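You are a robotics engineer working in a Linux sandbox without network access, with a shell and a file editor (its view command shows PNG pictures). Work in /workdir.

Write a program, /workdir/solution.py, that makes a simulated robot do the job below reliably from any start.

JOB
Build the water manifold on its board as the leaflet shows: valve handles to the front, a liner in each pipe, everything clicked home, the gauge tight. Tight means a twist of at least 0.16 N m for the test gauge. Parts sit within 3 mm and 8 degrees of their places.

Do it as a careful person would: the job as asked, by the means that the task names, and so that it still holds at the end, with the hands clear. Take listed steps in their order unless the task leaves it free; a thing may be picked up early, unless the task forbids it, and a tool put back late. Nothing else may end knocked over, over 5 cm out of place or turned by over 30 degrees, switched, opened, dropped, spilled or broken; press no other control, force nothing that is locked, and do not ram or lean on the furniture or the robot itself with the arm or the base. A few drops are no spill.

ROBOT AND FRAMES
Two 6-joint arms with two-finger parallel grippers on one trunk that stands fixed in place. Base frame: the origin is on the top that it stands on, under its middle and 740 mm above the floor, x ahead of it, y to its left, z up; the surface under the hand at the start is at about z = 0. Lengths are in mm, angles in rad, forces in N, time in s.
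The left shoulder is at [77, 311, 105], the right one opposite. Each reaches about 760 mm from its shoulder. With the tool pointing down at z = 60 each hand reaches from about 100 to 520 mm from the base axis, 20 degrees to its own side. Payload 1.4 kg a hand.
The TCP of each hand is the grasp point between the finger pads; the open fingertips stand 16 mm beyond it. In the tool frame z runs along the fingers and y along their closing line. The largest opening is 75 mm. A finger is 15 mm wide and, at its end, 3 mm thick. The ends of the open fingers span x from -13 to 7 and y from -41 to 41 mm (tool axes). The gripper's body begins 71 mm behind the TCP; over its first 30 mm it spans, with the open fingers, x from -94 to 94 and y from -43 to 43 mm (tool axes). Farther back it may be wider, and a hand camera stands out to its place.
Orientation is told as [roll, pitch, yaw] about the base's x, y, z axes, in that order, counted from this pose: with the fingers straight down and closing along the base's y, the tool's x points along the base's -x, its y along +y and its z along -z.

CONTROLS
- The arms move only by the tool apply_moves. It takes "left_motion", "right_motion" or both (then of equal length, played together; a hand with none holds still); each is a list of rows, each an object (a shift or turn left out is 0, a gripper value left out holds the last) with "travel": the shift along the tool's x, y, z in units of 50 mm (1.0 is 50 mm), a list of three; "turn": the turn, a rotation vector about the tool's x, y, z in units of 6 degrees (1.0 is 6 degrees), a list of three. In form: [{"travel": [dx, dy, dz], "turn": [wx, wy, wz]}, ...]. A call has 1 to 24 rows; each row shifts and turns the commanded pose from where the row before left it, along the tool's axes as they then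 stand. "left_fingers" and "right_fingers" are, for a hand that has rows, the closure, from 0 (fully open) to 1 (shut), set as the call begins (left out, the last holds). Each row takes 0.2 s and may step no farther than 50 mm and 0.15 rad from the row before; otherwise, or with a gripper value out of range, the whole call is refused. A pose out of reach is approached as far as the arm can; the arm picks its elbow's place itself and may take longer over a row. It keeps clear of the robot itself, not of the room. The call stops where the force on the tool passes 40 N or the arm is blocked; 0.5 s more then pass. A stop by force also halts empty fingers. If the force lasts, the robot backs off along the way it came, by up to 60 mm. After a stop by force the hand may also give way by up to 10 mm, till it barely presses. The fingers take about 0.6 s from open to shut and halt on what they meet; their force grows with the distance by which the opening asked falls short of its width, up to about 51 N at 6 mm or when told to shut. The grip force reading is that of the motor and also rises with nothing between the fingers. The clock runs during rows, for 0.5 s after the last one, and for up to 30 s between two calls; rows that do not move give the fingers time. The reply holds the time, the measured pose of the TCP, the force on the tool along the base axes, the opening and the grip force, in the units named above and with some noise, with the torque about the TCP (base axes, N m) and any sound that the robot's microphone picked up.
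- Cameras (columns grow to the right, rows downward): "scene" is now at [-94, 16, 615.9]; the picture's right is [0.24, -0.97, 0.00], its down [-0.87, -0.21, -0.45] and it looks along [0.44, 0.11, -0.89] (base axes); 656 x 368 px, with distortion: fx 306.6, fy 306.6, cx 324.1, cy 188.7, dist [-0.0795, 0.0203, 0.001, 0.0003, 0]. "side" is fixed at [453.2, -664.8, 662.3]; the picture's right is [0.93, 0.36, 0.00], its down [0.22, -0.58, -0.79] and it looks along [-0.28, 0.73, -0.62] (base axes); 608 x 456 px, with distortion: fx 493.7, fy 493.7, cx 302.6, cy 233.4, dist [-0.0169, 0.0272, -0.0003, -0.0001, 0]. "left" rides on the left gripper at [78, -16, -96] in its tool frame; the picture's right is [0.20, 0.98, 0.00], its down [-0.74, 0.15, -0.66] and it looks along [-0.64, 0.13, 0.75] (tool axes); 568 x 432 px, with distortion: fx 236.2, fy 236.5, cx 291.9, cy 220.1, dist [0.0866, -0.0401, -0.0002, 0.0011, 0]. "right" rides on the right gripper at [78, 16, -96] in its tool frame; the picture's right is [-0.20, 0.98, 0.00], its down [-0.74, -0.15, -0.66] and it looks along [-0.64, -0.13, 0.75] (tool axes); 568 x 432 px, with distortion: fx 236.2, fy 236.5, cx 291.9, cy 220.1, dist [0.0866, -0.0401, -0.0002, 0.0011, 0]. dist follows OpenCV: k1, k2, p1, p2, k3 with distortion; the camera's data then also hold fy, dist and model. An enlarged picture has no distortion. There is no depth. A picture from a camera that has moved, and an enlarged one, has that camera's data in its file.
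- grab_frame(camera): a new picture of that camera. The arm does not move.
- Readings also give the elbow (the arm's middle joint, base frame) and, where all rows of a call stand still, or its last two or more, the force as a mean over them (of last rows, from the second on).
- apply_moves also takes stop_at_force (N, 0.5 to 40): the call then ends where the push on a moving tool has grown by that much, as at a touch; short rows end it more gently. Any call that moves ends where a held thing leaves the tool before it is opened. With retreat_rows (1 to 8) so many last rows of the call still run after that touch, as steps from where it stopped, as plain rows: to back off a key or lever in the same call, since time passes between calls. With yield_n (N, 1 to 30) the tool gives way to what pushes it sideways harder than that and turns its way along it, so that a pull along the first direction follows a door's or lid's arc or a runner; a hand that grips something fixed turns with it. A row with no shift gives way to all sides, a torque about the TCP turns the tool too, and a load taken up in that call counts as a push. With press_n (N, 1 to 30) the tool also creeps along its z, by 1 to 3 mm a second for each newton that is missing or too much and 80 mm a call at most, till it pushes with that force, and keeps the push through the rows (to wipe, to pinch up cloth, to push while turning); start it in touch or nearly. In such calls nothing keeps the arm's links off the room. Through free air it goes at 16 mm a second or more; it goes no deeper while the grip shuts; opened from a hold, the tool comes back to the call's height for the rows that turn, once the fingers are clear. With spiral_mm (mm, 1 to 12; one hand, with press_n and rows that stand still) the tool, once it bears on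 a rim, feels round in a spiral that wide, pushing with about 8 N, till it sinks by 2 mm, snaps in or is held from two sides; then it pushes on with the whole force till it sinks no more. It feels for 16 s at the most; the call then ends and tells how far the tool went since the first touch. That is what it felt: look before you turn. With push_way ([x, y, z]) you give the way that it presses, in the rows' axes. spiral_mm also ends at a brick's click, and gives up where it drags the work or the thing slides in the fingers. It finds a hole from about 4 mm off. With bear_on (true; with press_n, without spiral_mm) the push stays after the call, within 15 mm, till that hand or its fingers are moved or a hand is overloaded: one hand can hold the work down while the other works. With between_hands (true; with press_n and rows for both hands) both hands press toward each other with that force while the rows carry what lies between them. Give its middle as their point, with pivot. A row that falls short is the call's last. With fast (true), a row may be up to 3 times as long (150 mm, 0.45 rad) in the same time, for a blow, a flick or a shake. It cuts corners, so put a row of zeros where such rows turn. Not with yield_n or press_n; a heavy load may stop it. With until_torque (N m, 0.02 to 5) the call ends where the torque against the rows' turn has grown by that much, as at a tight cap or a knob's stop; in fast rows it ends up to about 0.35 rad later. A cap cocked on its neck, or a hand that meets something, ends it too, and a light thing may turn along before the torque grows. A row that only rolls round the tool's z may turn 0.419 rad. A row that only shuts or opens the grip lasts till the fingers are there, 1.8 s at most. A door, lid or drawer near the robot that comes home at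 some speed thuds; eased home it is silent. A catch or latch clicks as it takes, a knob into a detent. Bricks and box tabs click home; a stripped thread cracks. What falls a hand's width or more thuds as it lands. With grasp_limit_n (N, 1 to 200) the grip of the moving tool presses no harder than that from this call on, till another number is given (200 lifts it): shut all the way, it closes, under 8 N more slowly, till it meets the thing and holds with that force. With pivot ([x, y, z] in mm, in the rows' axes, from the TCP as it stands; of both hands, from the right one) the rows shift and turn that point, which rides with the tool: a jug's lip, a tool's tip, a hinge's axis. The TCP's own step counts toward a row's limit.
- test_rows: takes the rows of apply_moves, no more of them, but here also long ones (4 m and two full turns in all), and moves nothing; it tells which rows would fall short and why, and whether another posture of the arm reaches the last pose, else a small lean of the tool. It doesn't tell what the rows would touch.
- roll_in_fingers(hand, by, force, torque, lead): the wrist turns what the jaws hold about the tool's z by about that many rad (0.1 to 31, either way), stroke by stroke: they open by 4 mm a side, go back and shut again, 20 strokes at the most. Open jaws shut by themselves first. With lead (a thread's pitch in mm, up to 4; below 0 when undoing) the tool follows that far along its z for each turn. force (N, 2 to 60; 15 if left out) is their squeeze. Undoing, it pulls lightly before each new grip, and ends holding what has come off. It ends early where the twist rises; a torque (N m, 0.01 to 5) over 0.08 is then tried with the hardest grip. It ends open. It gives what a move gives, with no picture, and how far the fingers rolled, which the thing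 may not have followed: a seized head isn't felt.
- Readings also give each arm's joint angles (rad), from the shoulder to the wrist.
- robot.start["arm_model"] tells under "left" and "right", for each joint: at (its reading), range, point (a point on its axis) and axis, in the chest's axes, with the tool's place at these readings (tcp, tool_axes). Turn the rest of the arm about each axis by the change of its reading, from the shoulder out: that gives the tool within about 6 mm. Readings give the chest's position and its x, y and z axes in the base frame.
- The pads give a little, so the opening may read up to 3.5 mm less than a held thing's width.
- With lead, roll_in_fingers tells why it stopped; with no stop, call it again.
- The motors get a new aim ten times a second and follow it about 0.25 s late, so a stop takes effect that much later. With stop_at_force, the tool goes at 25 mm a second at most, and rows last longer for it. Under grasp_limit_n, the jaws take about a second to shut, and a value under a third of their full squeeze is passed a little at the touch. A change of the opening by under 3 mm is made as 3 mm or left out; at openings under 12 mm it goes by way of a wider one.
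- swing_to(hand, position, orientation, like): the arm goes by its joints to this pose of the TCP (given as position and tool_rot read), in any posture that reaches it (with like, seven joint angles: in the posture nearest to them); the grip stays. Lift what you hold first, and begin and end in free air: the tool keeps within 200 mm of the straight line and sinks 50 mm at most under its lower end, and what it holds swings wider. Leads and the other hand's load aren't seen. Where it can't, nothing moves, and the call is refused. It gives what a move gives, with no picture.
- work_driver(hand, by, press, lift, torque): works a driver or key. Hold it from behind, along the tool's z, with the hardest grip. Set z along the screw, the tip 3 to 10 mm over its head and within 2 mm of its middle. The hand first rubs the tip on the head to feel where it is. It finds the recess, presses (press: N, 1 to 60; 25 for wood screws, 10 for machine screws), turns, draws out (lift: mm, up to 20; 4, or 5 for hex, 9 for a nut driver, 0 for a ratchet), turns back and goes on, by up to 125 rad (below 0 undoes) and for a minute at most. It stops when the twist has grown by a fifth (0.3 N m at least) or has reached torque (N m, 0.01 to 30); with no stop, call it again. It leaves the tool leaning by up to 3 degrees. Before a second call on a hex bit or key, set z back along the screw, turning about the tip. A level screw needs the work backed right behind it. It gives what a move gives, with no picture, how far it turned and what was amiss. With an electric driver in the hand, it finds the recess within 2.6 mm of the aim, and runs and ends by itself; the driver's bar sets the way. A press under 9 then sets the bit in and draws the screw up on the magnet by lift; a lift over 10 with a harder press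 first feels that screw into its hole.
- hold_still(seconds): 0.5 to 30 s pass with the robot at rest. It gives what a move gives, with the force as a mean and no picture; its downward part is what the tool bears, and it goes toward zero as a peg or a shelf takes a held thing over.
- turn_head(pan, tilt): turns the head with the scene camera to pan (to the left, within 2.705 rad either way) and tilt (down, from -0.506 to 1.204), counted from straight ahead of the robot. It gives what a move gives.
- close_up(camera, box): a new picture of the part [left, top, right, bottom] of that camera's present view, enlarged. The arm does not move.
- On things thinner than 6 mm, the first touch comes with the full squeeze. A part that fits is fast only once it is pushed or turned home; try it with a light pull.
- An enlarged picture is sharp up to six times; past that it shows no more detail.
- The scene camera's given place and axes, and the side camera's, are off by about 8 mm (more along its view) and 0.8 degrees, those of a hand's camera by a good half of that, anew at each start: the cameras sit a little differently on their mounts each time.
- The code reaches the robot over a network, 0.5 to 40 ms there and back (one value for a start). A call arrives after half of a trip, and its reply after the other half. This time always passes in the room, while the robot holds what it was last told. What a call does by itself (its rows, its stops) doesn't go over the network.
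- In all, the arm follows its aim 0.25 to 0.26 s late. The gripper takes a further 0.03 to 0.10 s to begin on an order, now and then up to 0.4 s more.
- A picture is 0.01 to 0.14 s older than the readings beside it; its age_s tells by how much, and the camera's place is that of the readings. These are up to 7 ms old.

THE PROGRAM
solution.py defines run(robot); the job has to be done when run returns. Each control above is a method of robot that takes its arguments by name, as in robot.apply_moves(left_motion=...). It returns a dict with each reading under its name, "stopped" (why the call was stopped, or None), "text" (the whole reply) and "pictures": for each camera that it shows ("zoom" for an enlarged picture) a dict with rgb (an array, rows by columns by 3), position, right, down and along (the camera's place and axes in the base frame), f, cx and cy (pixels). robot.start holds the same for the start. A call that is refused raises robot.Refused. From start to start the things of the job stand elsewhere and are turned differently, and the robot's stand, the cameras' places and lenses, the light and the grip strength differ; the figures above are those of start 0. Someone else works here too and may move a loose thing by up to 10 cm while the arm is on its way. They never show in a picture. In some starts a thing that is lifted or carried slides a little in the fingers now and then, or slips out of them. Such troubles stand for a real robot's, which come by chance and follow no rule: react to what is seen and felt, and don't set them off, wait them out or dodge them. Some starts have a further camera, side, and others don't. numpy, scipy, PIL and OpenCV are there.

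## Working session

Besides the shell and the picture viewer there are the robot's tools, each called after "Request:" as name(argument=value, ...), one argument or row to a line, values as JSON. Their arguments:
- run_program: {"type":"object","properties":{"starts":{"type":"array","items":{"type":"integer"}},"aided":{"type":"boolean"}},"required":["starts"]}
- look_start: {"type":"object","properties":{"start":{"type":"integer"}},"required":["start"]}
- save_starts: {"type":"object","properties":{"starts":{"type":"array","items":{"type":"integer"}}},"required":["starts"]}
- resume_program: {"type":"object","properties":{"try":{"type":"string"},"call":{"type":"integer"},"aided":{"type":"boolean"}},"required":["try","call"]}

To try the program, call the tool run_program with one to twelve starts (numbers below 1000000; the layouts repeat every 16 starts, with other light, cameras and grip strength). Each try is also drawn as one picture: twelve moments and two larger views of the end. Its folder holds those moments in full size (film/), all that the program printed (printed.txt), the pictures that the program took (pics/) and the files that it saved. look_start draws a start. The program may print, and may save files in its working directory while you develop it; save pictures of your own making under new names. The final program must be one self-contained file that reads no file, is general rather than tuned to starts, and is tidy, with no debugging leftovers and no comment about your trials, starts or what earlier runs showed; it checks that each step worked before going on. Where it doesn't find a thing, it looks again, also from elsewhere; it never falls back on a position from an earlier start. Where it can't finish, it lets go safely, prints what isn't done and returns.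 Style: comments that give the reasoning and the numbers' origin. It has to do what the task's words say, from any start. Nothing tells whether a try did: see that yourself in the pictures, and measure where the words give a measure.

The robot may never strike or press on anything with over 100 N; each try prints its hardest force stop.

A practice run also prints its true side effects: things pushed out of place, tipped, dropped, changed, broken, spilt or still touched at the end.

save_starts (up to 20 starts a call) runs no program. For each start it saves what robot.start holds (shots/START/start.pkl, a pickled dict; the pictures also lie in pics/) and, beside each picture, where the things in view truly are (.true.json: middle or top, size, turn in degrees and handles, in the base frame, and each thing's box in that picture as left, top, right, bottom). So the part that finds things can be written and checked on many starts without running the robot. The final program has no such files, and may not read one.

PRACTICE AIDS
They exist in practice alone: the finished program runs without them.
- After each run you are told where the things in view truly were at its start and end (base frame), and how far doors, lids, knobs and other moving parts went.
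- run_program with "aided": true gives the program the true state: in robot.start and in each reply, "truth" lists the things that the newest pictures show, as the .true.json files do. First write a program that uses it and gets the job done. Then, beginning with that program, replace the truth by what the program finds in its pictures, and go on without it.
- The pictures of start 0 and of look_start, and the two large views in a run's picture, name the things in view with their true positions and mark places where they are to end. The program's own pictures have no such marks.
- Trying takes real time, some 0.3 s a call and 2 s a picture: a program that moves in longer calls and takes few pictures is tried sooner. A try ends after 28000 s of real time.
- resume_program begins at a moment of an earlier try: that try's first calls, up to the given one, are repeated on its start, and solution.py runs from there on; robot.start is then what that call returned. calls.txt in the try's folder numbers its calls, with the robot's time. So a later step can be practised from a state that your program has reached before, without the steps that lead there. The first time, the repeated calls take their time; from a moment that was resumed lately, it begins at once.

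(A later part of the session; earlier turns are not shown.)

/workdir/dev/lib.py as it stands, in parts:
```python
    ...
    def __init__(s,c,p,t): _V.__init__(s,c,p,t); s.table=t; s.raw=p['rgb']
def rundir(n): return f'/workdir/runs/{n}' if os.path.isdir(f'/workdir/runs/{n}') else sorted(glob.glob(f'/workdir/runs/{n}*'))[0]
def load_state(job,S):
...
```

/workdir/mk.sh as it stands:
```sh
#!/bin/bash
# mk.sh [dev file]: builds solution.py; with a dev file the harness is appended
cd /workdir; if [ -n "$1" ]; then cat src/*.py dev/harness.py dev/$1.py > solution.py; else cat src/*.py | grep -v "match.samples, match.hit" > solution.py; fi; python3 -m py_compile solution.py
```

View /workdir/tmp_a.png

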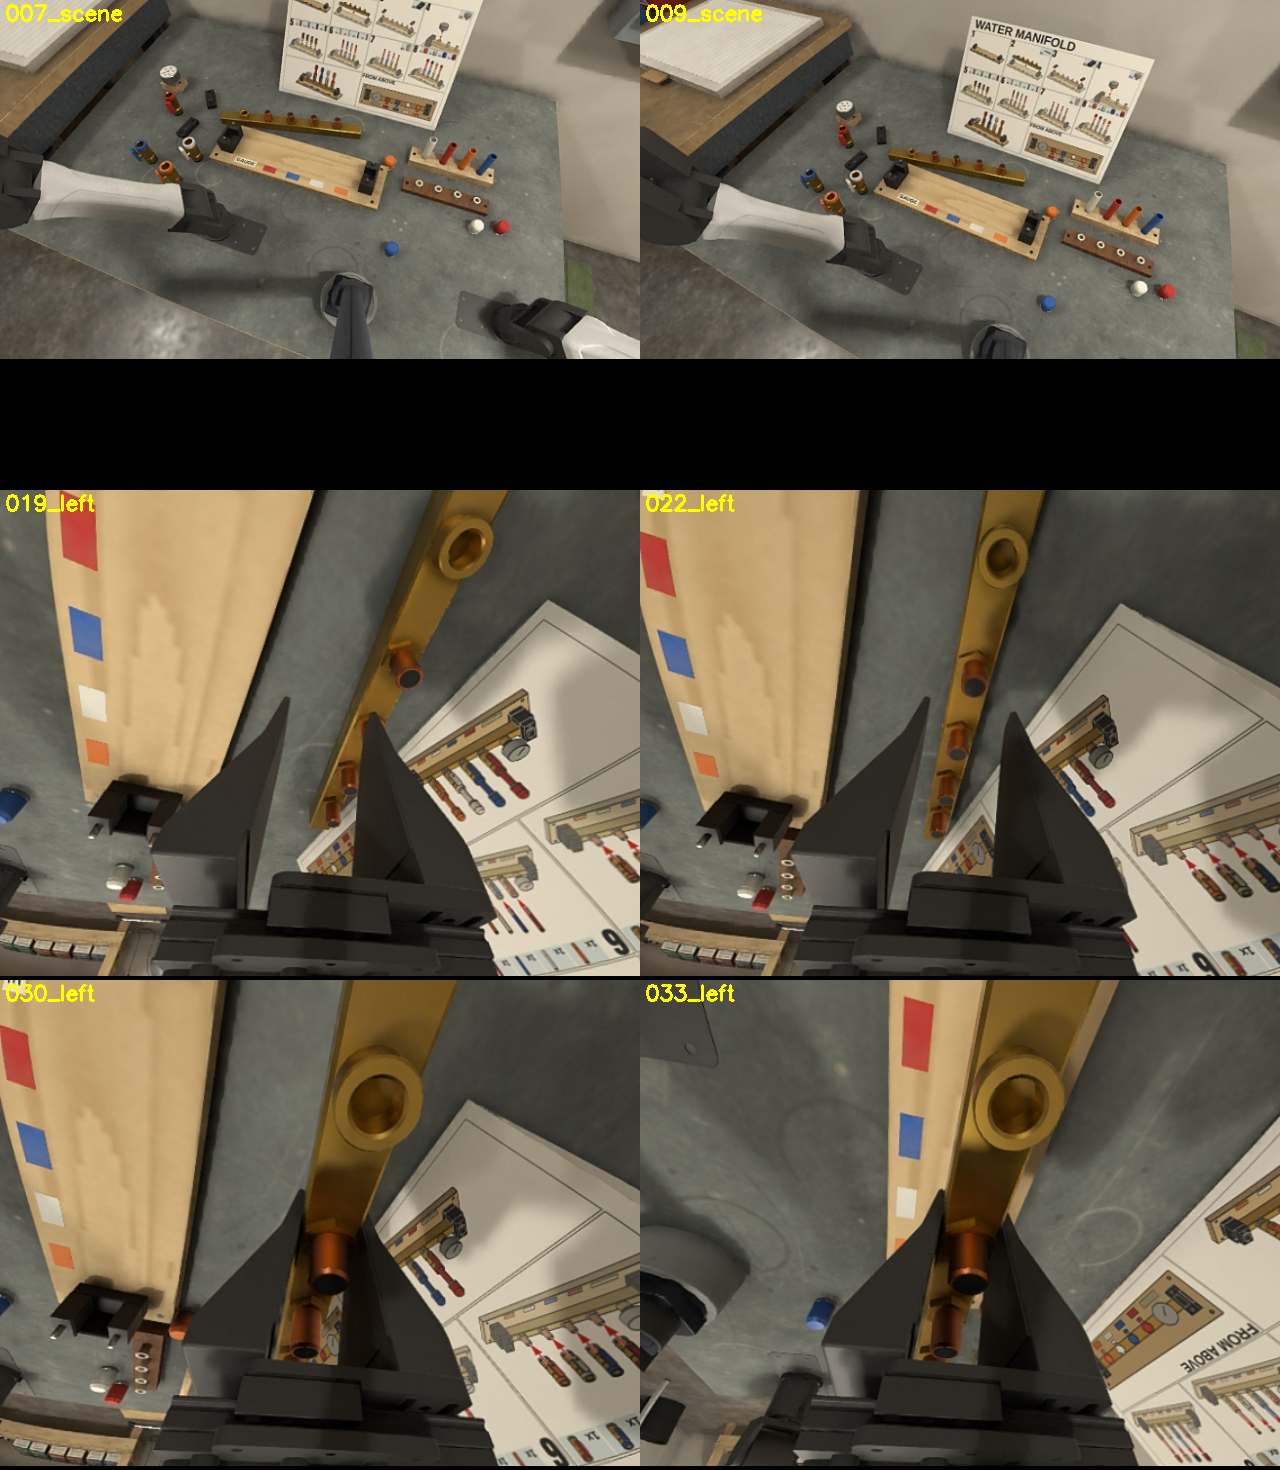

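```bash
cd /workdir && ./mk.sh x4 && echo "LAST=5" >> solution.py && cat src/d_see.py
```

```text
# ---------------------------------------------------------------------------------------------
# Pictures
# ---------------------------------------------------------------------------------------------

class Lens:
    def __init__(self, picture):
        self.focal = np.array([picture['f'], picture.get('fy', picture['f'])])
        self.centre = np.array([picture['cx'], picture['cy']])
        self.bend = np.array(picture.get('dist', np.zeros(5)), float)
        self.size = np.array(picture['rgb'].shape[1::-1])

    def pixels(self, points):
        """Where points given in the camera's axes show, by OpenCV's lens model."""
        depth = np.maximum(points[..., 2], 5.0)
        a, b = points[..., 0] / depth, points[..., 1] / depth
        k1, k2, p1, p2, k3 = self.bend
        if k1:
            rr = np.minimum(a * a + b * b, 2.6)     # the polynomial folds back beyond the corners
            radial = 1 + rr * (k1 + rr * (k2 + rr * k3))
            a, b = (a * radial + 2 * p1 * a * b + p2 * (rr + 2 * a * a),
                    b * radial + 2 * p2 * a * b + p1 * (rr + 2 * b * b))
        return np.stack([a, b], -1) * self.focal + self.centre

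    def shows(self, points, border=4):
        pixels = self.pixels(points)
        return (points[..., 2] > 20) & np.all((pixels > border) & (pixels < self.size - 1 - border), -1)


class View(Lens):
    """A picture, and the maps that the models are matched against."""
    TURNS = 8   # edge directions told apart

    def __init__(self, camera, picture, table_colour):
        super().__init__(picture)
        self.camera = camera
        self.rgb = cv2.GaussianBlur(picture['rgb'].astype(np.float32), (0, 0), 0.7) / np.float32(table_colour)
        self.maps, self.edges = {}, {}      # of colours and of edges, in whole hundredths to save memory
        self.heeded = 1                     # which pixels count for their colour

    def heeding(self, pixels):
        """This view with colours at these pixels only."""
        view = copy(self)
        view.heeded, view.maps = self.heeded * pixels, {}
        return view

    def changed_since(self, earlier):
        """This view with colours only where it differs by more than noise from an earlier, like picture."""
        change = abs(np.log((self.rgb + 0.2) / (earlier + 0.2))).max(2)
        return self.heeding(cv2.dilate(np.uint8(cv2.blur(change, (3, 3)) > 0.1), np.ones((3, 3))))

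    def look_up(self, maps, layer, pixels):
        """Values of a stack of maps at these pixels; nothing outside the picture."""
        u, v = np.rint(pixels[..., 0]).astype(int), np.rint(pixels[..., 1]).astype(int)
        inside = (u >= 0) & (v >= 0) & (u < self.size[0]) & (v < self.size[1])
        return maps[layer, v * inside, u * inside] * (inside * np.float32(0.01))

    def colour_maps(self, blur):
        """For each colour, how well the pixels fit its ranges."""
        if 'colour' not in self.maps:
            hue, saturation, value = cv2.split(cv2.cvtColor(self.rgb, cv2.COLOR_RGB2HSV))
            hue[hue > 300] -= 360
            maps = {name: np.uint8(100 * self.heeded * within(saturation, saturations, 0.08) * within(value, values, 0.15)
                                   * (within(hue, hues, 4) if hues else 1))
                    for name, (hues, saturations, values) in COLOURS.items()}
            maps['white'] = np.maximum(maps['white'], maps['steel'] // 6)    # in the shade it is as grey as the table
            self.maps['colour'] = list(maps.values())
        if ('colour', blur) not in self.maps:
            self.maps['colour', blur] = np.array([cv2.GaussianBlur(m, (0, 0), blur / 2) for m in self.maps['colour']])
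        return self.maps['colour', blur]

    def colour_distance(self, colour, pixels):
        """How far these pixels are from a patch of a colour with a sharp outline."""
        if ('distance', colour) not in self.maps:
            there = (self.colour_maps(2)[colour] > 50) & (self.edge_maps(2).max(0) > 30)
            self.maps['distance', colour] = cv2.distanceTransform(np.uint8(~there), cv2.DIST_L2, 3)
        return 100 * self.look_up(self.maps['distance', colour][None], 0, pixels)

    def colour_share(self, colours, pixels, size):
        """How much of these colours there is in squares of about this size round the pixels."""
        size = 2 ** round(np.log2(size))
        if ('share', size) not in self.maps:
            self.maps['share', size] = np.array([cv2.blur(m, (size, size)) for m in self.colour_maps(2)])
        return self.look_up(self.maps['share', size], colours, pixels[:, None]).mean(-1)

    def edge_maps(self, blur):
        """For each direction, the nearness to an edge, less what clutter there gives by chance."""
        if not self.edges:
            # On this scale an edge is about as strong in a shadow as in the light.
            tone = cv2.GaussianBlur(100 * np.log(self.rgb + np.float32(0.5)), (0, 0), 0.7)
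            du, dv = (cv2.Sobel(tone, cv2.CV_32F, *order) for order in ((1, 0), (0, 1)))
            channel = (du * du + dv * dv).argmax(2)[..., None]
            du, dv = (np.take_along_axis(d, channel, 2)[..., 0] for d in (du, dv))
            found = cv2.Canny((8 * du).astype(np.int16), (8 * dv).astype(np.int16), 70, 130, L2gradient=True) > 0
            turn = np.arctan2(dv, du) * self.TURNS / np.pi
            self.edges['found'] = [np.uint8(~found | (abs((turn - i + 4) % self.TURNS - 4) > 0.9)) for i in range(self.TURNS)]
        if blur not in self.edges:
            distances = [cv2.distanceTransform(m, cv2.DIST_L2, 3) for m in self.edges['found']]
            near = [100 * np.exp(-0.5 * (np.minimum(d, 5 * blur) / blur) ** 2) for d in distances]
            self.edges[blur] = np.rint([m - 0.7 * cv2.blur(m, (int(8 * blur) | 1,) * 2) for m in near]).astype(np.int8)
        return self.edges[blur]

    def edge_nearness(self, pixels, normals, blur):
        turn = np.rint(np.arctan2(normals[..., 1], normals[..., 0]) * self.TURNS / np.pi).astype(int) % self.TURNS
        return self.look_up(self.edge_maps(blur), turn, pixels)

    def score(self, pixels, normals, spots, colours, blur):
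        """How well edge samples and colour spots lie, for each of a stack of guesses."""
        blur = 2 ** int(np.clip(round(np.log2(blur)), 0, 4))
        total = self.edge_nearness(pixels, normals, blur).sum(-1) / max(1, pixels.shape[-2])
        if len(colours):
            total = total + 0.5 * self.look_up(self.colour_maps(blur), colours, spots).mean(-1)
        return total

    def edges_across(self, pixels, normals, reach):
        """Offsets and strengths of the three best edges across each sample, within reach."""
        steps = np.arange(-np.ceil(reach) - 2, np.ceil(reach) + 2.1, 0.5)
        across = pixels[:, None] + steps[:, None] * normals[:, None]
        profile = 0
        for aside in (-1.2, 0, 1.2):
            at = (across + aside * normals[:, None, ::-1] * [1, -1]).astype(np.float32)
            profile = profile + cv2.remap(self.rgb, at, None, cv2.INTER_LINEAR, borderMode=cv2.BORDER_REPLICATE) / 3
        # Plain values place an edge without bias; its strength is taken against the local level.
        slope = length(profile[:, 4:] - profile[:, :-4])
        level = 0.5 + profile.mean((1, 2))[:, None]
        slope *= 100 / level
        before, here, after = slope[:, :-2], slope[:, 1:-1], slope[:, 2:]
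        strength = np.where((here > before) & (here >= after) & (here > 4.5), here, 0)
        offset = steps[3:-3] + 0.25 * (before - after) / np.minimum(before - 2 * here + after, -1e-6)
        best = np.argsort(-strength, axis=1)[:, :3]
        return np.take_along_axis(offset, best, 1), np.take_along_axis(strength, best, 1)


def within(values, limits, soft):
    return np.clip(np.minimum(values - limits[0], limits[1] - values) / soft + 1, 0, 1)


class Samples:
    """What should show of some things in a view, and how it moves with the filter's errors."""

    def __init__(self, world, view, names, state):
        frames = world.frames(state)
        camera, camera_moves = frames[view.camera + ' camera']
        to_camera, eye = inverse(camera), camera[:3, 3]
        points, directions, tags, owners = [], [], [], []
        for i, name in enumerate(names):
            pose = frames[name][0]
            edges, spots = world.things[name].shape.seen_from((inverse(pose) @ camera)[:3, 3])
            points.append(carry(pose, np.vstack([edges[:, :3], spots[:, :3]])))
            directions.append(np.vstack([edges[:, 3:6] @ pose[:3, :3].T, 0 * spots[:, :3]]))
            tags.append(np.r_[edges[:, 6] + 1000 * i, -1 - spots[:, 3]])
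            owners.append(np.full(len(tags[-1]), i))
        points, directions, tags, owners = (np.concatenate(a) for a in (points, directions, tags, owners))
        self.possible = np.bincount(owners[tags >= 0], minlength=len(names))
        keep = np.flatnonzero(view.shows(carry(to_camera, points)))
        for name, shape, pose, grow in world.screens(frames, view.camera):
            other = keep[owners[keep] != (names.index(name) if name in names else -1)]
            hidden = shape.hides((inverse(pose) @ camera)[:3, 3], carry(inverse(pose), points[other]), grow)
            keep = np.setdiff1d(keep, other[hidden])
        points, directions, tags, owners = points[keep], directions[keep], tags[keep].astype(int), owners[keep]

        local = carry(to_camera, points)
        pixels = view.pixels(local)
        slope = np.stack([(view.pixels(local + 0.01 * axis) - pixels) / 0.01 for axis in camera[:3, :3]], -1)
        per_twist = np.concatenate([slope, np.cross(points[:, None], slope)], -1)
        moves = np.zeros((len(points), 2, len(state)))
        for i, name in enumerate(names):
            moves[owners == i] = per_twist[owners == i] @ (frames[name][1] - camera_moves)
        along = (slope @ directions[..., None])[..., 0]
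        scale = view.focal[0] / length(points - eye)
        edge, spot = (tags >= 0) & (length(along) > 0.15 * scale), tags < 0
        self.pixels, self.moves, self.scale = pixels[edge], moves[edge], scale[edge]
        self.normals = unit(along[edge])[:, ::-1] * [-1, 1]
        self.edge, self.owner = tags[edge], owners[edge]
        self.spots, self.spot_moves = pixels[spot], moves[spot]
        self.colours, self.spot_owner = -1 - tags[spot], owners[spot]


# ---------------------------------------------------------------------------------------------
# The world: one Kalman filter over the arms' errors, the cameras' mounts and the things' poses
# ---------------------------------------------------------------------------------------------

class Thing:
    def __init__(self, shape, slot):
        self.shape, self.slot = shape, slot
        self.parent = None          # 'table', a hand or another thing; None while not found
        self.pose = np.eye(4)       # in the parent's frame


class World:
    # An arm's errors: per joint a fixed offset and a bending under the arm's weight (rad per N m),
    # the place of its foot, and per joint a rest that changes as the arm moves.
    OFFSET = np.array([0.03, 0.03, 0.03, 0.03, 0.03, 0.03])
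    BENDING = np.array([0.0, 0.004, 0.007, 0.025, 0.025, 0.02])
    FOOT = np.array([7.0, 7.0, 7.0])
    DRIFT = np.array([0.007, 0.007, 0.007, 0.01, 0.01, 0.01])
    HAND_MOUNT = (4, 2.5, 4, 0.008, 0.008, 0.008)
    HEAD_MOUNT = (8, 8, 12, 0.014, 0.014, 0.014)

    def __init__(self):
        self.state, self.cover = np.zeros(0), np.zeros((0, 0))
        self.things, self.slots = {}, {}
        self.q, self.opening = {}, {}
        self.head = np.eye(4)
        self.random = np.random.default_rng(0)
        self.slots['scene camera'] = self.add_errors(self.HEAD_MOUNT)
        for hand, side in SIDE.items():
            self.slots[hand] = self.add_errors(np.r_[self.OFFSET, self.BENDING, self.FOOT, self.DRIFT])
            self.slots[hand + ' camera'] = self.add_errors(self.HAND_MOUNT)
            for sign in (-1, 1):
                self.things[f'{hand} finger {sign}'] = Thing(finger_shape(sign), None)
        self.body = {hand: [(1, link_shape((-28, 28), 32, (-25, 295))), (2, link_shape((-40, 280), 38, (-10, 95))),
                            (3, link_shape((-35, 100), 38, (-35, 35))), (3, link_shape((42, 106), 32, (30, 100))),
                            (0, post_shape(52, 140)), (6, palm_shape()), (6, camera_shape(side))]
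                     for hand, side in SIDE.items()}
        self.guarded = {hand: guarded_shape(side) for hand, side in SIDE.items()}

    def add_errors(self, spread):
        n = len(self.state)
        self.state = np.r_[self.state, np.zeros(len(spread))]
        self.cover = np.pad(self.cover, (0, len(spread)))
        self.cover[n:, n:] = np.diag(np.square(spread))
        return slice(n, len(self.state))

    def add(self, name, shape):
        self.things[name] = Thing(shape, self.add_errors(np.zeros(6)))

    def put(self, name, parent, pose, spread):
        """Sets a thing anew, with the doubt along and about its own axes; on the table, the table's axes."""
        thing = self.things[name]
        thing.parent, thing.pose = parent, pose
        self.state[thing.slot] = self.cover[thing.slot] = self.cover[:, thing.slot] = 0
        level = inverse(pose) @ shift(*thing.shape.middle(pose))
        self.doubt(thing.slot, spread, level if parent == 'table' else np.eye(4))

    def doubt(self, slot, spread, axes=np.eye(4)):
        moves = twist_map(axes) * spread
        self.cover[slot, slot] += moves @ moves.T

    def age(self):
        """Picture after picture repeats the models' errors, so the filter must not grow ever surer."""
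        for name, thing in self.things.items():
            if thing.slot and name != 'board':
                self.doubt(thing.slot, (0.3, 0.3, 0, 0, 0, 0.002) if thing.parent == 'table' else (0.05, 0.05, 0.05, 0, 0, 0))

    def note(self, reply):
        """Takes in the arms' readings. The drift is forgotten over about half a radian of travel."""
        for hand in SIDE:
            q = read_posture(reply, hand)
            travel = length(q - self.q.get(hand, q))
            if hand not in self.q or self.has_moved(hand, q):
                self.q[hand] = q
                keep, drift = np.exp(-travel / 0.5), slice(self.slots[hand].stop - 6, self.slots[hand].stop)
                self.state[drift] *= keep
                self.cover[drift] *= keep
                self.cover[:, drift] *= keep
                self.doubt(drift, self.DRIFT * np.sqrt(1 - keep ** 2))
            self.opening[hand] = reply[hand + '_gripper_width']
            for sign in (-1, 1):
                finger = self.things[f'{hand} finger {sign}']
                finger.parent, finger.pose = hand, shift(y=sign * self.opening[hand] / 2)

    def has_moved(self, hand, q):
        """Whether a reading differs from the last by more than its last digits."""
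        step = as_six(inverse(tool_pose(hand, self.q[hand])) @ tool_pose(hand, q))
        return length(step[:3]) > 0.25 or length(step[3:]) > 0.003

    def error_map(self, hand, q):
        """True less read joint angles, per unit of each of the arm's errors."""
        moves = jacobian(hand, q, tool_pose(hand, q)[..., :3, 3]) * np.repeat([1, 300], 3)[:, None]
        back = np.swapaxes(moves, -1, -2)
        # The damping keeps the foot's share finite where the arm is stretched out.
        foot = back @ np.linalg.inv(moves @ back + 15 ** 2 * np.eye(6))[..., :3]
        each = np.eye(6) + 0 * moves
        return np.concatenate([each, each * weight_torques(hand, q)[..., None], foot, each], -1)

    def true_posture(self, hand, q=None):
        q = self.q[hand] if q is None else q
        return q + self.error_map(hand, q) @ self.state[self.slots[hand]]

    def read_for(self, hand, true):
        """The reading at which the arm truly has this posture."""
        q = true
        for _ in range(2):
            q = q + true - self.true_posture(hand, q)
        return q

    def frames(self, state=None):
        """For each hand, camera and found thing: its pose, and its twist per unit of each error."""
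        state = self.state if state is None else state
        frames = {'table': (np.eye(4), np.zeros((6, len(state))))}

        def hang(name, parent, pose, slot):
            pose, moves = frames[parent][0] @ pose, frames[parent][1].copy()
            if slot:
                pose = pose @ nudge(state[slot])
                moves[:, slot] += twist_map(pose)
            frames[name] = pose, moves

        hang('scene camera', 'table', self.head, self.slots['scene camera'])
        for hand, side in SIDE.items():
            errors = self.error_map(hand, self.q[hand])
            q = self.q[hand] + errors @ state[self.slots[hand]]
            frames[hand] = tool_pose(hand, q), np.zeros((6, len(state)))
            frames[hand][1][:, self.slots[hand]] = jacobian(hand, q) @ errors
            mount = shift(78, 16.3 * side, -96.3) @ spin(2, 0.2044 * side) @ spin(1, -0.7152) @ spin(2, np.pi / 2)
            hang(hand + ' camera', hand, mount, self.slots[hand + ' camera'])
        waiting = [name for name, thing in self.things.items() if thing.parent]
        for name in waiting:
            thing = self.things[name]
            if thing.parent in frames:
                hang(name, thing.parent, thing.pose, thing.slot)
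            elif thing.parent in waiting:
                waiting.append(name)
        return frames

    def pose(self, name):
        return self.frames()[name][0]

    def middle(self, name):
        return self.things[name].shape.middle(self.pose(name))

    def screens(self, frames, camera=None):
        """All that may hide something from a camera: name, shape, pose and a margin for its outline."""
        for name, thing in self.things.items():
            if name in frames:
                yield name, thing.shape, frames[name][0], -0.15 if thing.slot else 0.7
        for hand in SIDE:
            poses = links(hand, self.true_posture(hand))
            for link, shape in self.body[hand][:-1 if hand == camera else None]:
                yield hand, shape, poses[link], 2.0

    def without(self, view, names):
        """The view with no colours where these things or arms show."""
        frames, free = self.frames(), np.ones(view.size[::-1], np.uint8)
        for name, shape, pose, _ in self.screens(frames, view.camera):
            for solid in shape.solids if name in names else ():
                points = carry(inverse(frames[view.camera + ' camera'][0]) @ pose, solid.skin(25))
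                if np.any(points[:, 2] > 20):
                    cv2.fillConvexPoly(free, cv2.convexHull(np.int32(view.pixels(points[points[:, 2] > 20]))), 0)
        return view.heeding(free) if names else view

    def root(self):
        """A matrix whose columns are independent errors of one standard deviation each."""
        scale = np.sqrt(np.maximum(np.diag(self.cover), 1e-18))
        values, vectors = np.linalg.eigh(self.cover / np.outer(scale, scale))
        keep = values > 1e-9
        return scale[:, None] * vectors[:, keep] * np.sqrt(values[keep])

    def rough_fit(self, view, samples, root):
        """Searches the errors that move the picture most, by breeding the best guesses."""
        few = self.random.permutation(len(samples.pixels))[:160]
        some = self.random.permutation(len(samples.spots))[:70]
        moves, spot_moves = samples.moves[few] @ root, samples.spot_moves[some] @ root
        values, vectors = np.linalg.eigh(np.tensordot(moves, moves, ((0, 1), (0, 1))) / len(few))
        largest = np.flatnonzero(values > 0.5)[::-1][:8]
        ways, sway = vectors.T[largest], np.sqrt(values[largest])
        if not len(sway) or sway[0] < 1.5:
            return np.zeros(root.shape[1])
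        moves, spot_moves = moves @ ways.T, spot_moves @ ways.T
        blur = np.clip(sway[0] / 3, 2, 12)
        guesses = 1.3 * self.random.normal(size=(2500, len(sway)))
        guesses[0] = 0
        while True:
            score = view.score(samples.pixels[few] + np.tensordot(guesses, moves, (1, 2)), samples.normals[few],
                               samples.spots[some] + np.tensordot(guesses, spot_moves, (1, 2)), samples.colours[some], blur)
            best = guesses[np.argsort(0.004 * np.sum(guesses ** 2, 1) - score)[:40]]
            if blur < 1.2:
                return best[0] @ ways
            jitter = self.random.normal(size=(600, len(sway))) * np.minimum(0.6, 0.5 * blur / sway)
            guesses = np.vstack([best, np.tile(best, (15, 1)) + jitter])
            blur *= 0.75

    def fit(self, view, names):
        """Matches these things' edges in a view, without changing the filter."""
        root = self.root()
        samples = Samples(self, view, names, self.state)
        if len(samples.pixels) < 10:
            return Match(names)
        errors = self.rough_fit(view, samples, root)
        for reach in (5, 3.5, 2.5, 2):
            samples = Samples(self, view, names, self.state + root @ errors)
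            if len(samples.pixels) < 10:
                return Match(names)
            # Pixel noise plus the models' own error; samples of one edge share the latter.
            noise = np.hypot(0.35, 0.12 * samples.scale)
            shared = np.sqrt(np.maximum(1, np.bincount(samples.edge)[samples.edge] / 2))
            offsets, strengths = view.edges_across(samples.pixels, samples.normals, reach * max(1, noise.mean()))
            rows = np.einsum('ni,nij->nj', samples.normals, samples.moves) @ root
            step = np.zeros(len(errors))
            for width in np.array([1.2, 0.9, 0.7]) * reach:
                misses = (offsets - (rows @ step)[:, None]) / (width * noise[:, None])
                trust = np.minimum(strengths / 12, 1) / (1 + misses ** 2) ** 2
                pick = np.arange(len(trust)), trust.argmax(1)
                weights = trust[pick] / noise ** 2 / shared
                normal = rows.T @ (rows * weights[:, None]) + np.eye(len(errors))
                step = np.linalg.solve(normal, rows.T @ (weights * offsets[pick]) - errors)
            errors = errors + step
        match = Match(names)
        match.state, match.cover = self.state + root @ errors, root @ np.linalg.solve(normal, root.T)
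        match.strain = length(errors)
        misses = offsets[pick] - rows @ step
        hit = (strengths[pick] > 0) & (abs(misses) < 2.2 * noise)
        tint = view.look_up(view.colour_maps(1), samples.colours, samples.spots)
        for i, name in enumerate(names):
            edges, spots = samples.owner == i, samples.spot_owner == i
            match.shown[name] = edges.sum() / max(1, samples.possible[i])
            match.edges[name] = hit[edges].sum() / (edges.sum() + 2)
            match.colour[name] = (tint[spots].sum() + 0.5) / (spots.sum() + 1)
        match.samples, match.hit, match.misses = samples, hit, misses
        return match

    def accept(self, match):
        self.state, self.cover = match.state, match.cover

    def keep(self, name):
        """All that a search for a thing changes."""
        return self.state.copy(), self.cover.copy(), self.things[name].parent, self.things[name].pose

    def restore(self, name, kept):
        self.state, self.cover, self.things[name].parent, self.things[name].pose = kept

    def observe_height(self, name, point, height):
        """Takes in that this point of a thing lies so high."""
        row = (twist_map(shift(*-point)) @ self.frames()[name][1])[2]
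        gain = self.cover @ row / (row @ self.cover @ row + 0.7 ** 2)
        self.state, self.cover = self.state + gain * (height - point[2]), self.cover - np.outer(gain, row @ self.cover)

    def scan(self, view, shape, places, turns, step, count):
        """The best few poses among turns at places `step` apart: by colour first, then by edges too."""
        to_camera = inverse(self.pose(view.camera + ' camera'))
        centre, size = shape.middle(), np.ptp(shape.corners(), axis=0).max()
        middles = carry(to_camera, places + carry(turns, centre[None]).mean(0))
        near = []   # for each of its main colours, the places where that shows
        for colour in np.unique(shape.spots[:, 3]).astype(int):
            spots = shape.spots[shape.spots[:, 3] == colour, :3]
            if len(spots) > 0.2 * len(shape.spots):
                reach = (np.median(length(spots - centre)) + step) * view.focal[0] / middles[:, 2]
                near.append(view.colour_distance(colour, view.pixels(middles)) < reach)
        keep = np.any(near, 0) & view.shows(middles)
        places, lacking, outlines = places[keep], ~np.all(near, 0)[keep], {}
        poses, scores, top = [np.zeros((0, 4, 4))], [np.zeros(0)], 0
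        for batch in np.array_split(turns, min(len(turns), len(turns) * len(places) // 40000 + 1)):
            guesses = (shift(*places.T)[:, None] @ batch).reshape(-1, 4, 4)
            local = to_camera @ guesses
            middles, eyes = carry(local, centre[None])[:, 0], inverse(local)[:, :3, 3]
            # Poses that are seen from about the same side and distance share one outline.
            kinds = np.rint(2.5 * unit(eyes)) @ [1, 8, 64] + 512 * np.rint(np.log2(length(middles)))
            shown = view.shows(middles)
            for kind in np.unique(kinds[shown]):
                group = np.flatnonzero(shown & (kinds == kind))
                if kind not in outlines:
                    outlines[kind] = [self.random.permutation(rows) for rows in shape.seen_from(eyes[group].mean(0))]
                edges, spots = outlines[kind][0][:70], outlines[kind][1][:24]
                if len(spots) < 3:
                    continue
                scale = view.focal[0] / length(middles[group]).mean()
                blur = max(1, 0.5 * step * scale)
                colours = spots[:, 3].astype(int)
                tint = view.look_up(view.colour_maps(2), colours[:8], view.pixels(carry(local[group], spots[:8, :3])))
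                group = group[tint.mean(1) > 0.25]
                for few, least in ((14, 0.25), (70, 0.3)):
                    pixels = view.pixels(carry(local[group], edges[:few, :3]))
                    along = view.pixels(carry(local[group], edges[:few, :3] + 0.1 * edges[:few, 3:6])) - pixels
                    score = view.score(pixels, along[..., ::-1] * [-1, 1],
                                       view.pixels(carry(local[group], spots[:few // 3, :3])), colours[:few // 3], blur)
                    least = max(least, 0.5 * max(top, score.max(initial=0)))
                    group, score = group[score > least], score[score > least]
                top = max(top, score.max(initial=0))
                # A colour that goes on all round the thing, as white does on a lit table, speaks for nothing.
                share = view.colour_share(colours, view.pixels(middles[group]), 2.5 * size * scale)
                poses.append(guesses[group])
                scores.append(score - 0.6 * np.maximum(0, share - 0.25) - 0.2 * lacking[group // len(batch)])
        poses, scores, found = np.concatenate(poses), np.concatenate(scores), []
        middles = carry(poses, centre[None])[:, 0]
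        while len(found) < count and np.any(scores > 0):
            best = scores.argmax()
            found.append((scores[best], poses[best]))
            along_x, _, along_z = np.sum(poses[:, :3, :3] * poses[best, :3, :3], 1).T
            scores[(along_z > 0.75) & (shape.is_round | (along_x > 0.25)) & (length(middles - middles[best]) < 3 * step)] = 0
        return found


class Match:
    """The outcome of a fit: for each thing the shares of it in view, of edges met and of right colour."""

    def __init__(self, names):
        self.shown, self.edges, self.colour = (dict.fromkeys(names, 0.0) for _ in range(3))
        self.state = self.cover = None
        self.strain = 0.0   # how far the fit moved the filter, in standard deviations

    def merit(self, name):
        return self.edges[name] + 0.5 * self.colour[name] + 0.6 * self.shown[name] - 0.02 * self.strain

    def good(self, name):
        """Whether a thing that was searched for is there. Glare may wash out some of its colour."""
        edges, colour = self.edges[name], self.colour[name]
        return self.shown[name] > 0.25 and (min(edges, colour) > 0.45 or (edges > 0.75 and colour > 0.3))

    def sound(self, name):
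        """Whether a thing is where it was expected. In a shadow its edges may make up for its colour."""
        return self.shown[name] > 0.12 and self.edges[name] + 0.5 * min(self.colour[name], 0.55) > 0.72
```

Request:
run_program(
  starts=[210],
)

```text
start 210: the program ran to its end; ended at 365 s after 241 calls; force stops 0; side effects: none; picture: runs/056_start210/film.png
truly, at the start (base frame, mm): brass manifold bar middle [354.0, 253.0, 26.0], turned -79.0 degrees; pipe liner middle [285.0, -77.0, 18.0], turned -90.0 degrees; pipe liner middle [285.0, -119.0, 18.0], turned -90.0 degrees; pipe liner middle [285.0, -161.0, 18.0], turned -90.0 degrees; pipe liner middle [285.0, -203.0, 18.0], turned -90.0 degrees; saddle clamp middle [266.0, 497.0, 9.0], turned -100.0 degrees; saddle clamp middle [372.0, 489.0, 9.0], turned -55.0 degrees; test gauge middle [390.0, 615.0, 31.0], turned -90.0 degrees; red ball valve middle [301.0, 551.0, 33.0], turned -70.0 degrees; blue ball valve middle [151.0, 536.0, 33.0], turned -126.0 degrees; white ball valve middle [192.0, 432.0, 33.0], turned -115.0 degrees; orange ball valve middle [121.0, 447.0, 33.0], turned -128.0 degrees; red pipe length middle [360.0, -119.0, 48.0], turned -90.0 degrees; blue pipe length middle [360.0, -203.0, 48.0], turned -90.0 degrees; white pipe length middle [360.0, -77.0, 48.0], turned -90.0 degrees; orange pipe length middle [360.0, -161.0, 48.0], turned -90.0 degrees
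truly, at the end (base frame, mm): brass manifold bar middle [255.0, 195.0, 56.0], turned -90.0 degrees; pipe liner middle [285.0, -77.0, 18.0], turned -90.0 degrees; pipe liner middle [285.0, -119.0, 18.0], turned -90.0 degrees; pipe liner middle [285.0, -161.0, 18.0], turned -90.0 degrees; pipe liner middle [285.0, -203.0, 18.0], turned -90.0 degrees; saddle clamp middle [255.0, 358.0, 65.0], turned -90.0 degrees; saddle clamp middle [255.0, 32.0, 65.0], turned -90.0 degrees; test gauge middle [255.0, 307.0, 81.0], turned 165.0 degrees; red ball valve middle [249.0, 247.0, 94.0], turned -90.0 degrees; blue ball valve middle [151.0, 536.0, 33.0], turned -126.0 degrees; white ball valve middle [192.0, 432.0, 33.0], turned -115.0 degrees; orange ball valve middle [121.0, 447.0, 33.0], turned -128.0 degrees; red pipe length middle [360.0, -119.0, 48.0], turned -90.0 degrees; blue pipe length middle [360.0, -203.0, 48.0], turned -90.0 degrees; white pipe length middle [360.0, -77.0, 48.0], turned -90.0 degrees; orange pipe length middle [360.0, -161.0, 48.0], turned -90.0 degrees
```

```bash
cd /workdir && head -70 runs/056_start210/out.txt | cut -c1-220; diff <(head -30 runs/056_start210/calls.txt) <(head -30 runs/055_start210/calls.txt)
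```

```text
  0    0    fit left strain 0.8 left finger -1 96/96/50; left finger 1 96/96/50
  2    9    fit right strain 1.9 right finger -1 96/96/50; right finger 1 96/96/50
 13   18 == checkpoint survey
 13   18 plan bar left 1.76 pitch 0 board 
 16   50    fit left strain 2.8 board 54/79/89; bar 72/69/85
 16   50    fit left strain 0.6 bar 72/69/83
 16   50    fit left strain 0.6 bar 74/62/77
 16   50 plan bar left 0.97 pitch 0 board 
 23   59    fit left strain 1.0 bar 35/78/77
 23   59 picked bar width 25.8 hold [ 0.  -0.6  2.   0.3  0.1 -0.1]
 23   59 == checkpoint bar picked
 25   61    fit left strain 1.0 board 25/96/97
 25   61    fit left strain 0.5 bar 35/81/82
 25   61 sight off [ 2.4 -2.6 57.2  1.3 -0.3  6.3] hold [-0.  -0.5  2.   0.3  0.1 -0.1] 
 28   64    fit left strain 1.4 board 28/97/96
 28   64    fit left strain 0.3 bar 35/80/82
 28   64 sight off [-1.1  0.5 30.1  2.6 -2.1 -2. ] hold [-0.  -0.6  2.1  0.3  0.1 -0.1] 
 40   74    fit left strain 0.5 board 26/98/97
 40   74    fit left strain 1.5 bar 35/74/81
 40   74 sight off [  0.6   0.   14.5 -13.   -2.7   1.1] hold [ 0.  -0.8  1.8 -0.5 -0.1 -0. ] 
 43   78 lowered off [ 0.3 -0.1  0.4 -0.2 -1.  -2.5]
 48   82    fit left strain 2.8 board 41/84/97; bar 73/81/85; pipe rack 23/87/83; liner rack 44/62/84
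 48   82 HOME bar off [ 0.5  0.3  0.  -4.4 -2.  -0. ] 
 48   82 == checkpoint bar done
 48   82 plan first clamp left 1.65 pitch 0 board 
 50   87    fit left strain 3.0 board 31/77/93; bar 6/88/87; gauge 69/96/97; first clamp 100/96/98; second clamp 94/96/98; red valve 87/82/77; white valve 39/30/83
 50   87    fit left strain 2.9 board 31/78/93; gauge 68/96/97; first clamp 100/96/98; second clamp 94/96/98; red valve 87/81/77
 50   87    fit left strain 0.4 white valve 39/88/77
 50   87    fit left strain 0.7 first clamp 100/96/98
 50   87    fit left strain 1.3 first clamp 100/97/98
 50   87    fit left strain 0.9 first clamp 100/96/98
 50   87    fit left strain 1.3 first clamp 100/97/98
 50   87 plan first clamp left 1.82 pitch 5 board 
 58   96    fit left strain 1.6 first clamp 65/96/91
 58   96 picked first clamp width 23.2 hold [ 0.8  0.1  0.5 -0.3 -0.2  0.3]
 58   96 == checkpoint first clamp picked
 60   98    fit left strain 2.6 board 40/94/97; bar 46/86/93; gauge 85/90/97; second clamp 100/96/98; red valve 100/88/87; white valve 100/79/64
 60   98    fit left strain 0.3 first clamp 65/90/94
 60   98 sight off [ 2.9  0.4 39.7  8.6 16.4 -3.4] hold [ 0.8  0.1  0.5 -0.4 -0.3  0.2] 
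 63  100    fit left strain 1.8 board 36/95/97; bar 40/89/91; gauge 78/86/97; second clamp 100/95/97; red valve 100/87/86; white valve 100/78/61
 63  100    fit left strain 0.6 first clamp 65/87/94
 63  100 sight off [-1.2 -1.6 17.6  0.5 -0.1 -3. ] hold [ 1.   0.1  0.7 -0.4 -0.4  0.3] 
 71  107    fit left strain 1.2 board 33/95/96; bar 39/90/91; gauge 76/86/97; second clamp 100/95/97; red valve 100/85/87; white valve 100/79/61
 71  107    fit left strain 1.1 first clamp 65/87/95
 71  107 sight off [ 1.8  0.7 12.3 -3.1  9.2  0.9] hold [ 0.9  0.   0.5 -0.4 -0.3  0.1] 
 73  108    fit left strain 1.8 board 35/95/96; bar 40/91/90; gauge 77/85/97; second clamp 100/95/97; red valve 100/86/90; white valve 100/79/62
 73  108    fit left strain 0.8 first clamp 65/85/96
 73  108 sight off [-1.1 -0.  15.6 -0.2 -1.7 -1.1] hold [ 0.6 -0.   0.3 -0.5 -0.2 -0. ] 
 81  114    fit left strain 0.9 board 33/93/95; bar 38/90/90; gauge 74/82/97; second clamp 100/95/97; red valve 100/85/84; white valve 100/79/61
 81  114    fit left strain 0.4 first clamp 65/75/97
 81  114 sight off [ 0.2  0.1  4.7  1.7 -1.9  0.5] hold [ 0.7  0.   0.4 -0.4 -0.3 -0. ] 
 82  116 lowered off [ 0.3 -0.3  1.7  1.7 -2.1  0.5]
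 83  117   push [1.3, 0.2, 7.6] [0.0, 0.01, -0.04] [ 0.3 -0.5  1.7]
 84  118   push [-0.2, 0.2, 10.4] [-0.03, -0.1, -0.06] [ 0.5 -0.7  1.5]
 85  119   push [0.2, -0.1, 16.4] [0.01, -0.22, 0.01] [ 0.2 -0.3  1.3]
 86  120   push [-1.5, 0.0, 19.5] [-0.03, -0.29, 0.0] [ 0.3 -0.7  1. ]
 87  121   push [2.4, -0.7, 24.0] [-0.03, -0.14, 0.01] [-0.8 -0.5 -0.2]
 88  122 >> apply_moves heard: snap
 88  122   push [1.8, 1.1, 27.7] [-0.08, -0.33, -0.06] [-2.2 -1.4 -3.1]
 89  123   push [-1.7, 0.8, 1.0] [-0.06, -0.09, 0.0] [-0.3 -0.3  0.6]
 89  123 pressed 1
 94  127    fit left strain 1.4 board 39/95/97; bar 42/90/92; gauge 84/85/97; first clamp 100/65/96; second clamp 100/96/98; red valve 100/88/84; white valve 100/78/64
 94  127 HOME first clamp off [-0.1  0.   1.1  0.3  2.7 -0. ] 
 94  127 == checkpoint first clamp done
 94  127 plan second clamp left 1.11 pitch 0 board 
 96  129    fit left strain 1.5 gauge 50/79/94; second clamp 100/97/98; red valve 100/78/86
 96  129    fit left strain 0.8 second clamp 100/97/98
 96  129 plan second clamp left 1.11 pitch 0 board 
103  137    fit left strain 1.2 second clamp 67/97/89
103  137 picked second clamp width 23.2 hold [-1.2 -0.  -0.1  0.3  0.  -0.3]
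1,2c1,2
< 1 5.6 s apply_moves
< 2 8.6 s apply_moves
---
> 1 5.5 s apply_moves
> 2 8.5 s apply_moves
4,7c4,7
< 4 17.0 s apply_moves
< 5 17.0 s grab_frame
< 6 18.5 s turn_head
< 7 18.5 s grab_frame
---
> 4 16.9 s apply_moves
> 5 16.9 s grab_frame
> 6 18.4 s turn_head
> 7 18.4 s grab_frame
9,30c9,30
< 9 18.7 s close_up
< 10 18.7 s close_up
< 11 18.8 s close_up
< 12 18.8 s close_up
< 13 18.9 s close_up
< 14 47.4 s apply_moves
< 15 50.5 s apply_moves
< 16 50.5 s grab_frame
< 17 52.3 s apply_moves
< 18 53.8 s apply_moves
< 19 55.0 s apply_moves
< 20 55.9 s apply_moves
< 21 57.2 s apply_moves
< 22 58.6 s apply_moves
< 23 58.6 s grab_frame
< 24 61.3 s apply_moves
< 25 61.3 s grab_frame
< 26 62.8 s apply_moves
< 27 63.6 s apply_moves
< 28 63.6 s grab_frame
< 29 64.7 s apply_moves
< 30 65.5 s apply_moves
---
> 9 18.6 s close_up
> 10 18.6 s close_up
> 11 18.6 s close_up
> 12 18.7 s close_up
> 13 18.7 s close_up
> 14 49.7 s apply_moves
> 15 53.0 s apply_moves
> 16 53.0 s grab_frame
> 17 56.1 s apply_moves
> 18 56.1 s grab_frame
> 19 58.2 s apply_moves
> 20 59.7 s apply_moves
> 21 60.9 s apply_moves
> 22 61.8 s apply_moves
> 23 63.1 s apply_moves
> 24 64.5 s apply_moves
> 25 64.5 s grab_frame
> 26 67.9 s apply_moves
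> 27 67.9 s grab_frame
> 28 70.0 s apply_moves
> 29 70.7 s apply_moves
> 30 71.4 s apply_moves
```

```bash
cd /workdir && cat runs/055_start210/pics/019_left.json; echo; cat runs/055_start210/pics/010_zoom.json; echo; ls runs/056_start210/pics | head -40 | tr '\n' ' '; cat runs/056_start210/pics/019_left.json; sed -n 60,100p dev/lib.py; grep -n "def bar_shape" -A22 src/b_models.py; grep -n "'bar'" src/h_plan.py src/b_models.py
```

```text
{"position": [320.1, 318.1, 191.1], "right": [0.9208, 0.39, -0.0001], "down": [0.2933, -0.6925, 0.6591], "along": [0.2569, -0.6069, -0.752], "f": 236.2, "cx": 291.9, "cy": 220.1, "fy": 236.5, "dist": [0.0866, -0.0401, -0.0002, 0.0011, 0], "model": "radial", "age_s": 0.035}
{"position": [-89.0, 34.4, 627.0], "right": [0.4355, -0.9002, 0.0], "down": [-0.7311, -0.3537, -0.5835], "along": [0.5253, 0.2541, -0.8121], "f": 593.9, "cx": 367.2, "cy": 70.5, "age_s": 0.045}
000_left.json 000_left.png 000_right.json 000_right.png 000_scene.json 000_scene.png 000_side.json 000_side.png 007_scene.json 007_scene.png 009_scene.json 009_scene.png 010_zoom.json 010_zoom.png 011_zoom.json 011_zoom.png 012_zoom.json 012_zoom.png 013_zoom.json 013_zoom.png 014_zoom.json 014_zoom.png 015_zoom.json 015_zoom.png 019_left.json 019_left.png 027_left.json 027_left.png 030_left.json 030_left.png 033_left.json 033_left.png 047_left.json 047_left.png 056_left.json 056_left.png 059_left.json 059_left.png 068_left.json 068_left.png {"position": [320.6, 319.3, 191.3], "right": [0.9218, 0.3876, 0.0081], "down": [0.2875, -0.6975, 0.6563], "along": [0.26, -0.6027, -0.7544], "f": 236.2, "cx": 291.9, "cy": 220.1, "fy": 236.5, "dist": [0.0866, -0.0401, -0.0002, 0.0011, 0], "model": "radial", "age_s": 0.037}        while True:
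            try: L.append(pickle.load(f))
            except EOFError: return L
def job_at(run,n):
    d=rundir(run); L=load_log(d)
    class R: start=dict(unpack(L[0][2]),pictures={}); Refused=KeyError
    job=Job(R); S=pickle.load(open(f'{d}/state_{n:03d}.pkl','rb')); load_state(job,S); return job,S,L
def table(c):
    for p,row in zip(PITCHES,c):
        if np.isfinite(row).any(): print('%4d'%p,' '.join('%3.1f'%min(v,9.9) if np.isfinite(v) else ' . ' for v in row))
def view_at(run,n,first=0,tag='before'):
    d=rundir(run); L=load_log(d)
    class R: start=dict(unpack(L[0][2]),pictures={}); Refused=KeyError
    job=Job(R); V=[v for v in load_all(d+'/views.pkl') if v[1]==n and v[0]=='before'][0]; S=V[3]; load_state(job,S)
    r=unpack(L[S['i']][2]); p=r['pictures'].get('zoom') or r['pictures'][V[2]]
    return job,View(V[2],p,job.rig.table_colour[V[2]])
def crop(m,c,half,sc=1.6):
    c=(np.array(c)*sc).astype(int); h=int(half*sc); return cv2.getRectSubPix(m,(2*h,2*h),tuple(float(a) for a in c))
_LOGS={}
def pic(run,n):
    if run not in _LOGS: _LOGS[run]=load_log(rundir(run))
    p=unpack(_LOGS[run][n][2])['pictures']; return (p.get('zoom') or list(p.values())[0])
def bgr(p): return np.ascontiguousarray(p['rgb'][:,:,::-1])
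def state_at(run,n):
    class R: start=dict(pickle.load(open('/workdir/shots/0/start.pkl','rb')),pictures={}); Refused=KeyError
    job=Job(R); S=pickle.load(open(f'{rundir(run)}/state_{n:03d}.pkl','rb')); load_state(job,S)
    if S.get('move'): job.move=Move(*S['move'])
    job.fast=set(S.get('fast',())); job.done=list(S.get('done_list',()))
    return job,S
def topview(job,centre,half=130,sc=2.2,extra=()):
    w=job.world; F=w.frames(); n=int(2*half*sc); m=np.full((n,n,3),90,np.uint8)
    col=dict(red=(40,40,220),blue=(220,90,40),white=(240,240,240),orange=(30,140,250))
    px=lambda P: np.int32(np.c_[(centre[1]-P[:,1]+half)*sc,(centre[0]-P[:,0]+half)*sc]*16)
    S=[(carry(F[k][0],s.corners),k) for k,t in w.things.items() if k in F and t.slot and k!='leaflet' for s in t.shape.solids]
    for P,k in sorted(S,key=lambda e:e[0][:,2].max()):
        h=cv2.convexHull(px(P)); cv2.fillConvexPoly(m,h,col.get(k.split()[0],(110,150,170)),cv2.LINE_AA,4); cv2.polylines(m,[h],True,(0,0,0),1,cv2.LINE_AA,4)
    for P in extra: cv2.polylines(m,[cv2.convexHull(px(P))],True,(0,255,0),1,cv2.LINE_AA,4)
    for h in SIDE: cv2.circle(m,tuple(int(a) for a in px(arm_base(h)[None,:3,3])[0]),int(52*sc*16),(20,20,20),2,cv2.LINE_AA,4)
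    return m
55:def bar_shape():
56-    shape = Shape(3)
57-    shape.block((-13, 13), (-174.3, 174.3), (1, 24.1))
58-    shape.patch('brass', (-13, 13), (-175, 175), (25, 25), (2, 14, 1))
59-    shape.paint('brass', 9 * circle(10) + [0, PORT_Y, PORT_TOP])
60-    for y in STUB_Y.values():
61-        shape.tube(7.72, (29, 49.1), 'copper', at=(0, y))
62-        shape.ring(7.75, 49.2, (0, y))
63-        shape.ring(5.8, STUB_TOP, (0, y))
64-        shape.paint('black', 4.5 * circle(5) + [0, y, STUB_TOP])
65-        shape.paint('copper', 6.7 * circle(5) + [0, y, STUB_TOP])
66-    shape.tube(11.4, (25, PORT_TOP), at=(0, PORT_Y))
67-    shape.ring(11.4, PORT_TOP, (0, PORT_Y))
68-    shape.ring(6.5, PORT_TOP, (0, PORT_Y))
69-    return shape
70-
71-
72-def clamp_shape():
73-    shape = Shape(2)
74-    shape.block((-29.8, 29.8), (-11.9, 11.9), (0, 12.2))
75-    shape.box((-13, 13), (-7, 7), (12.2, 17))
76-    shape.patch('black', (-30, 30), (-12, 12), (13, 13), (8, 4, 1))
77-    shape.patch('black', (-30, 30), (-12, 12), (0, 0), (6, 3, 1))
src/h_plan.py:22:    'bar': Grip(26, (0, -4, 15.5), (0, 3), (90, 270), (0,), CRADLE_TOP - CRADLE_FLOOR, 10, 0.01),
src/h_plan.py:34:    'bar': [Grip(15.4, (0, STUB_Y['blue'], 43), (0, 10.5), (0, 180))],
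```

```bash
cd /workdir && for f in 055_start210/pics/019 055_start210/pics/022 055_start210/pics/030 055_start210/pics/033 056_start210/pics/019 056_start210/pics/027 056_start210/pics/030; do echo $f $(cut -c1-130 runs/${f}_left.json); done; python3 - <<'E'
import cv2, numpy as np
ims=[]
for n in ['055_start210/pics/019_left.png','056_start210/fit_016.jpg','055_start210/pics/030_left.png','056_start210/fit_023.jpg','055_start210/pics/033_left.png','056_start210/fit_025.jpg']:
    m=cv2.imread(f'runs/{n}'); m=cv2.resize(m,(640,int(640*m.shape[0]/m.shape[1]))); c=np.zeros((490,640,3),np.uint8); c[:m.shape[0]]=m; cv2.putText(c,n,(5,20),0,.7,(0,255,255),2); ims.append(c)
cv2.imwrite('tmp_a.png',np.vstack([np.hstack(ims[i:i+2]) for i in (0,2,4)]))
E
```

```text
055_start210/pics/019 {"position": [320.1, 318.1, 191.1], "right": [0.9208, 0.39, -0.0001], "down": [0.2933, -0.6925, 0.6591], "along": [0.2569, -0.6069
055_start210/pics/022 {"position": [368.1, 340.2, 191.3], "right": [0.9379, 0.3446, -0.041], "down": [0.2907, -0.7155, 0.6353], "along": [0.1895, -0.607
055_start210/pics/030 {"position": [369.7, 340.9, 196.5], "right": [0.9362, 0.3498, -0.0335], "down": [0.293, -0.7243, 0.6241], "along": [0.1941, -0.594
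055_start210/pics/033 {"position": [250.3, 274.1, 204.3], "right": [0.9884, 0.1485, -0.0298], "down": [0.1339, -0.7652, 0.6297], "along": [0.0707, -0.62
056_start210/pics/019 {"position": [320.6, 319.3, 191.3], "right": [0.9218, 0.3876, 0.0081], "down": [0.2875, -0.6975, 0.6563], "along": [0.26, -0.6027,
056_start210/pics/027 {"position": [332.8, 324.0, 196.2], "right": [0.9409, 0.3371, -0.0315], "down": [0.2796, -0.7211, 0.6339], "along": [0.1909, -0.60
056_start210/pics/030 {"position": [251.0, 270.6, 203.0], "right": [0.9874, 0.1559, -0.0248], "down": [0.1357, -0.7585, 0.6373], "along": [0.0806, -0.63
```

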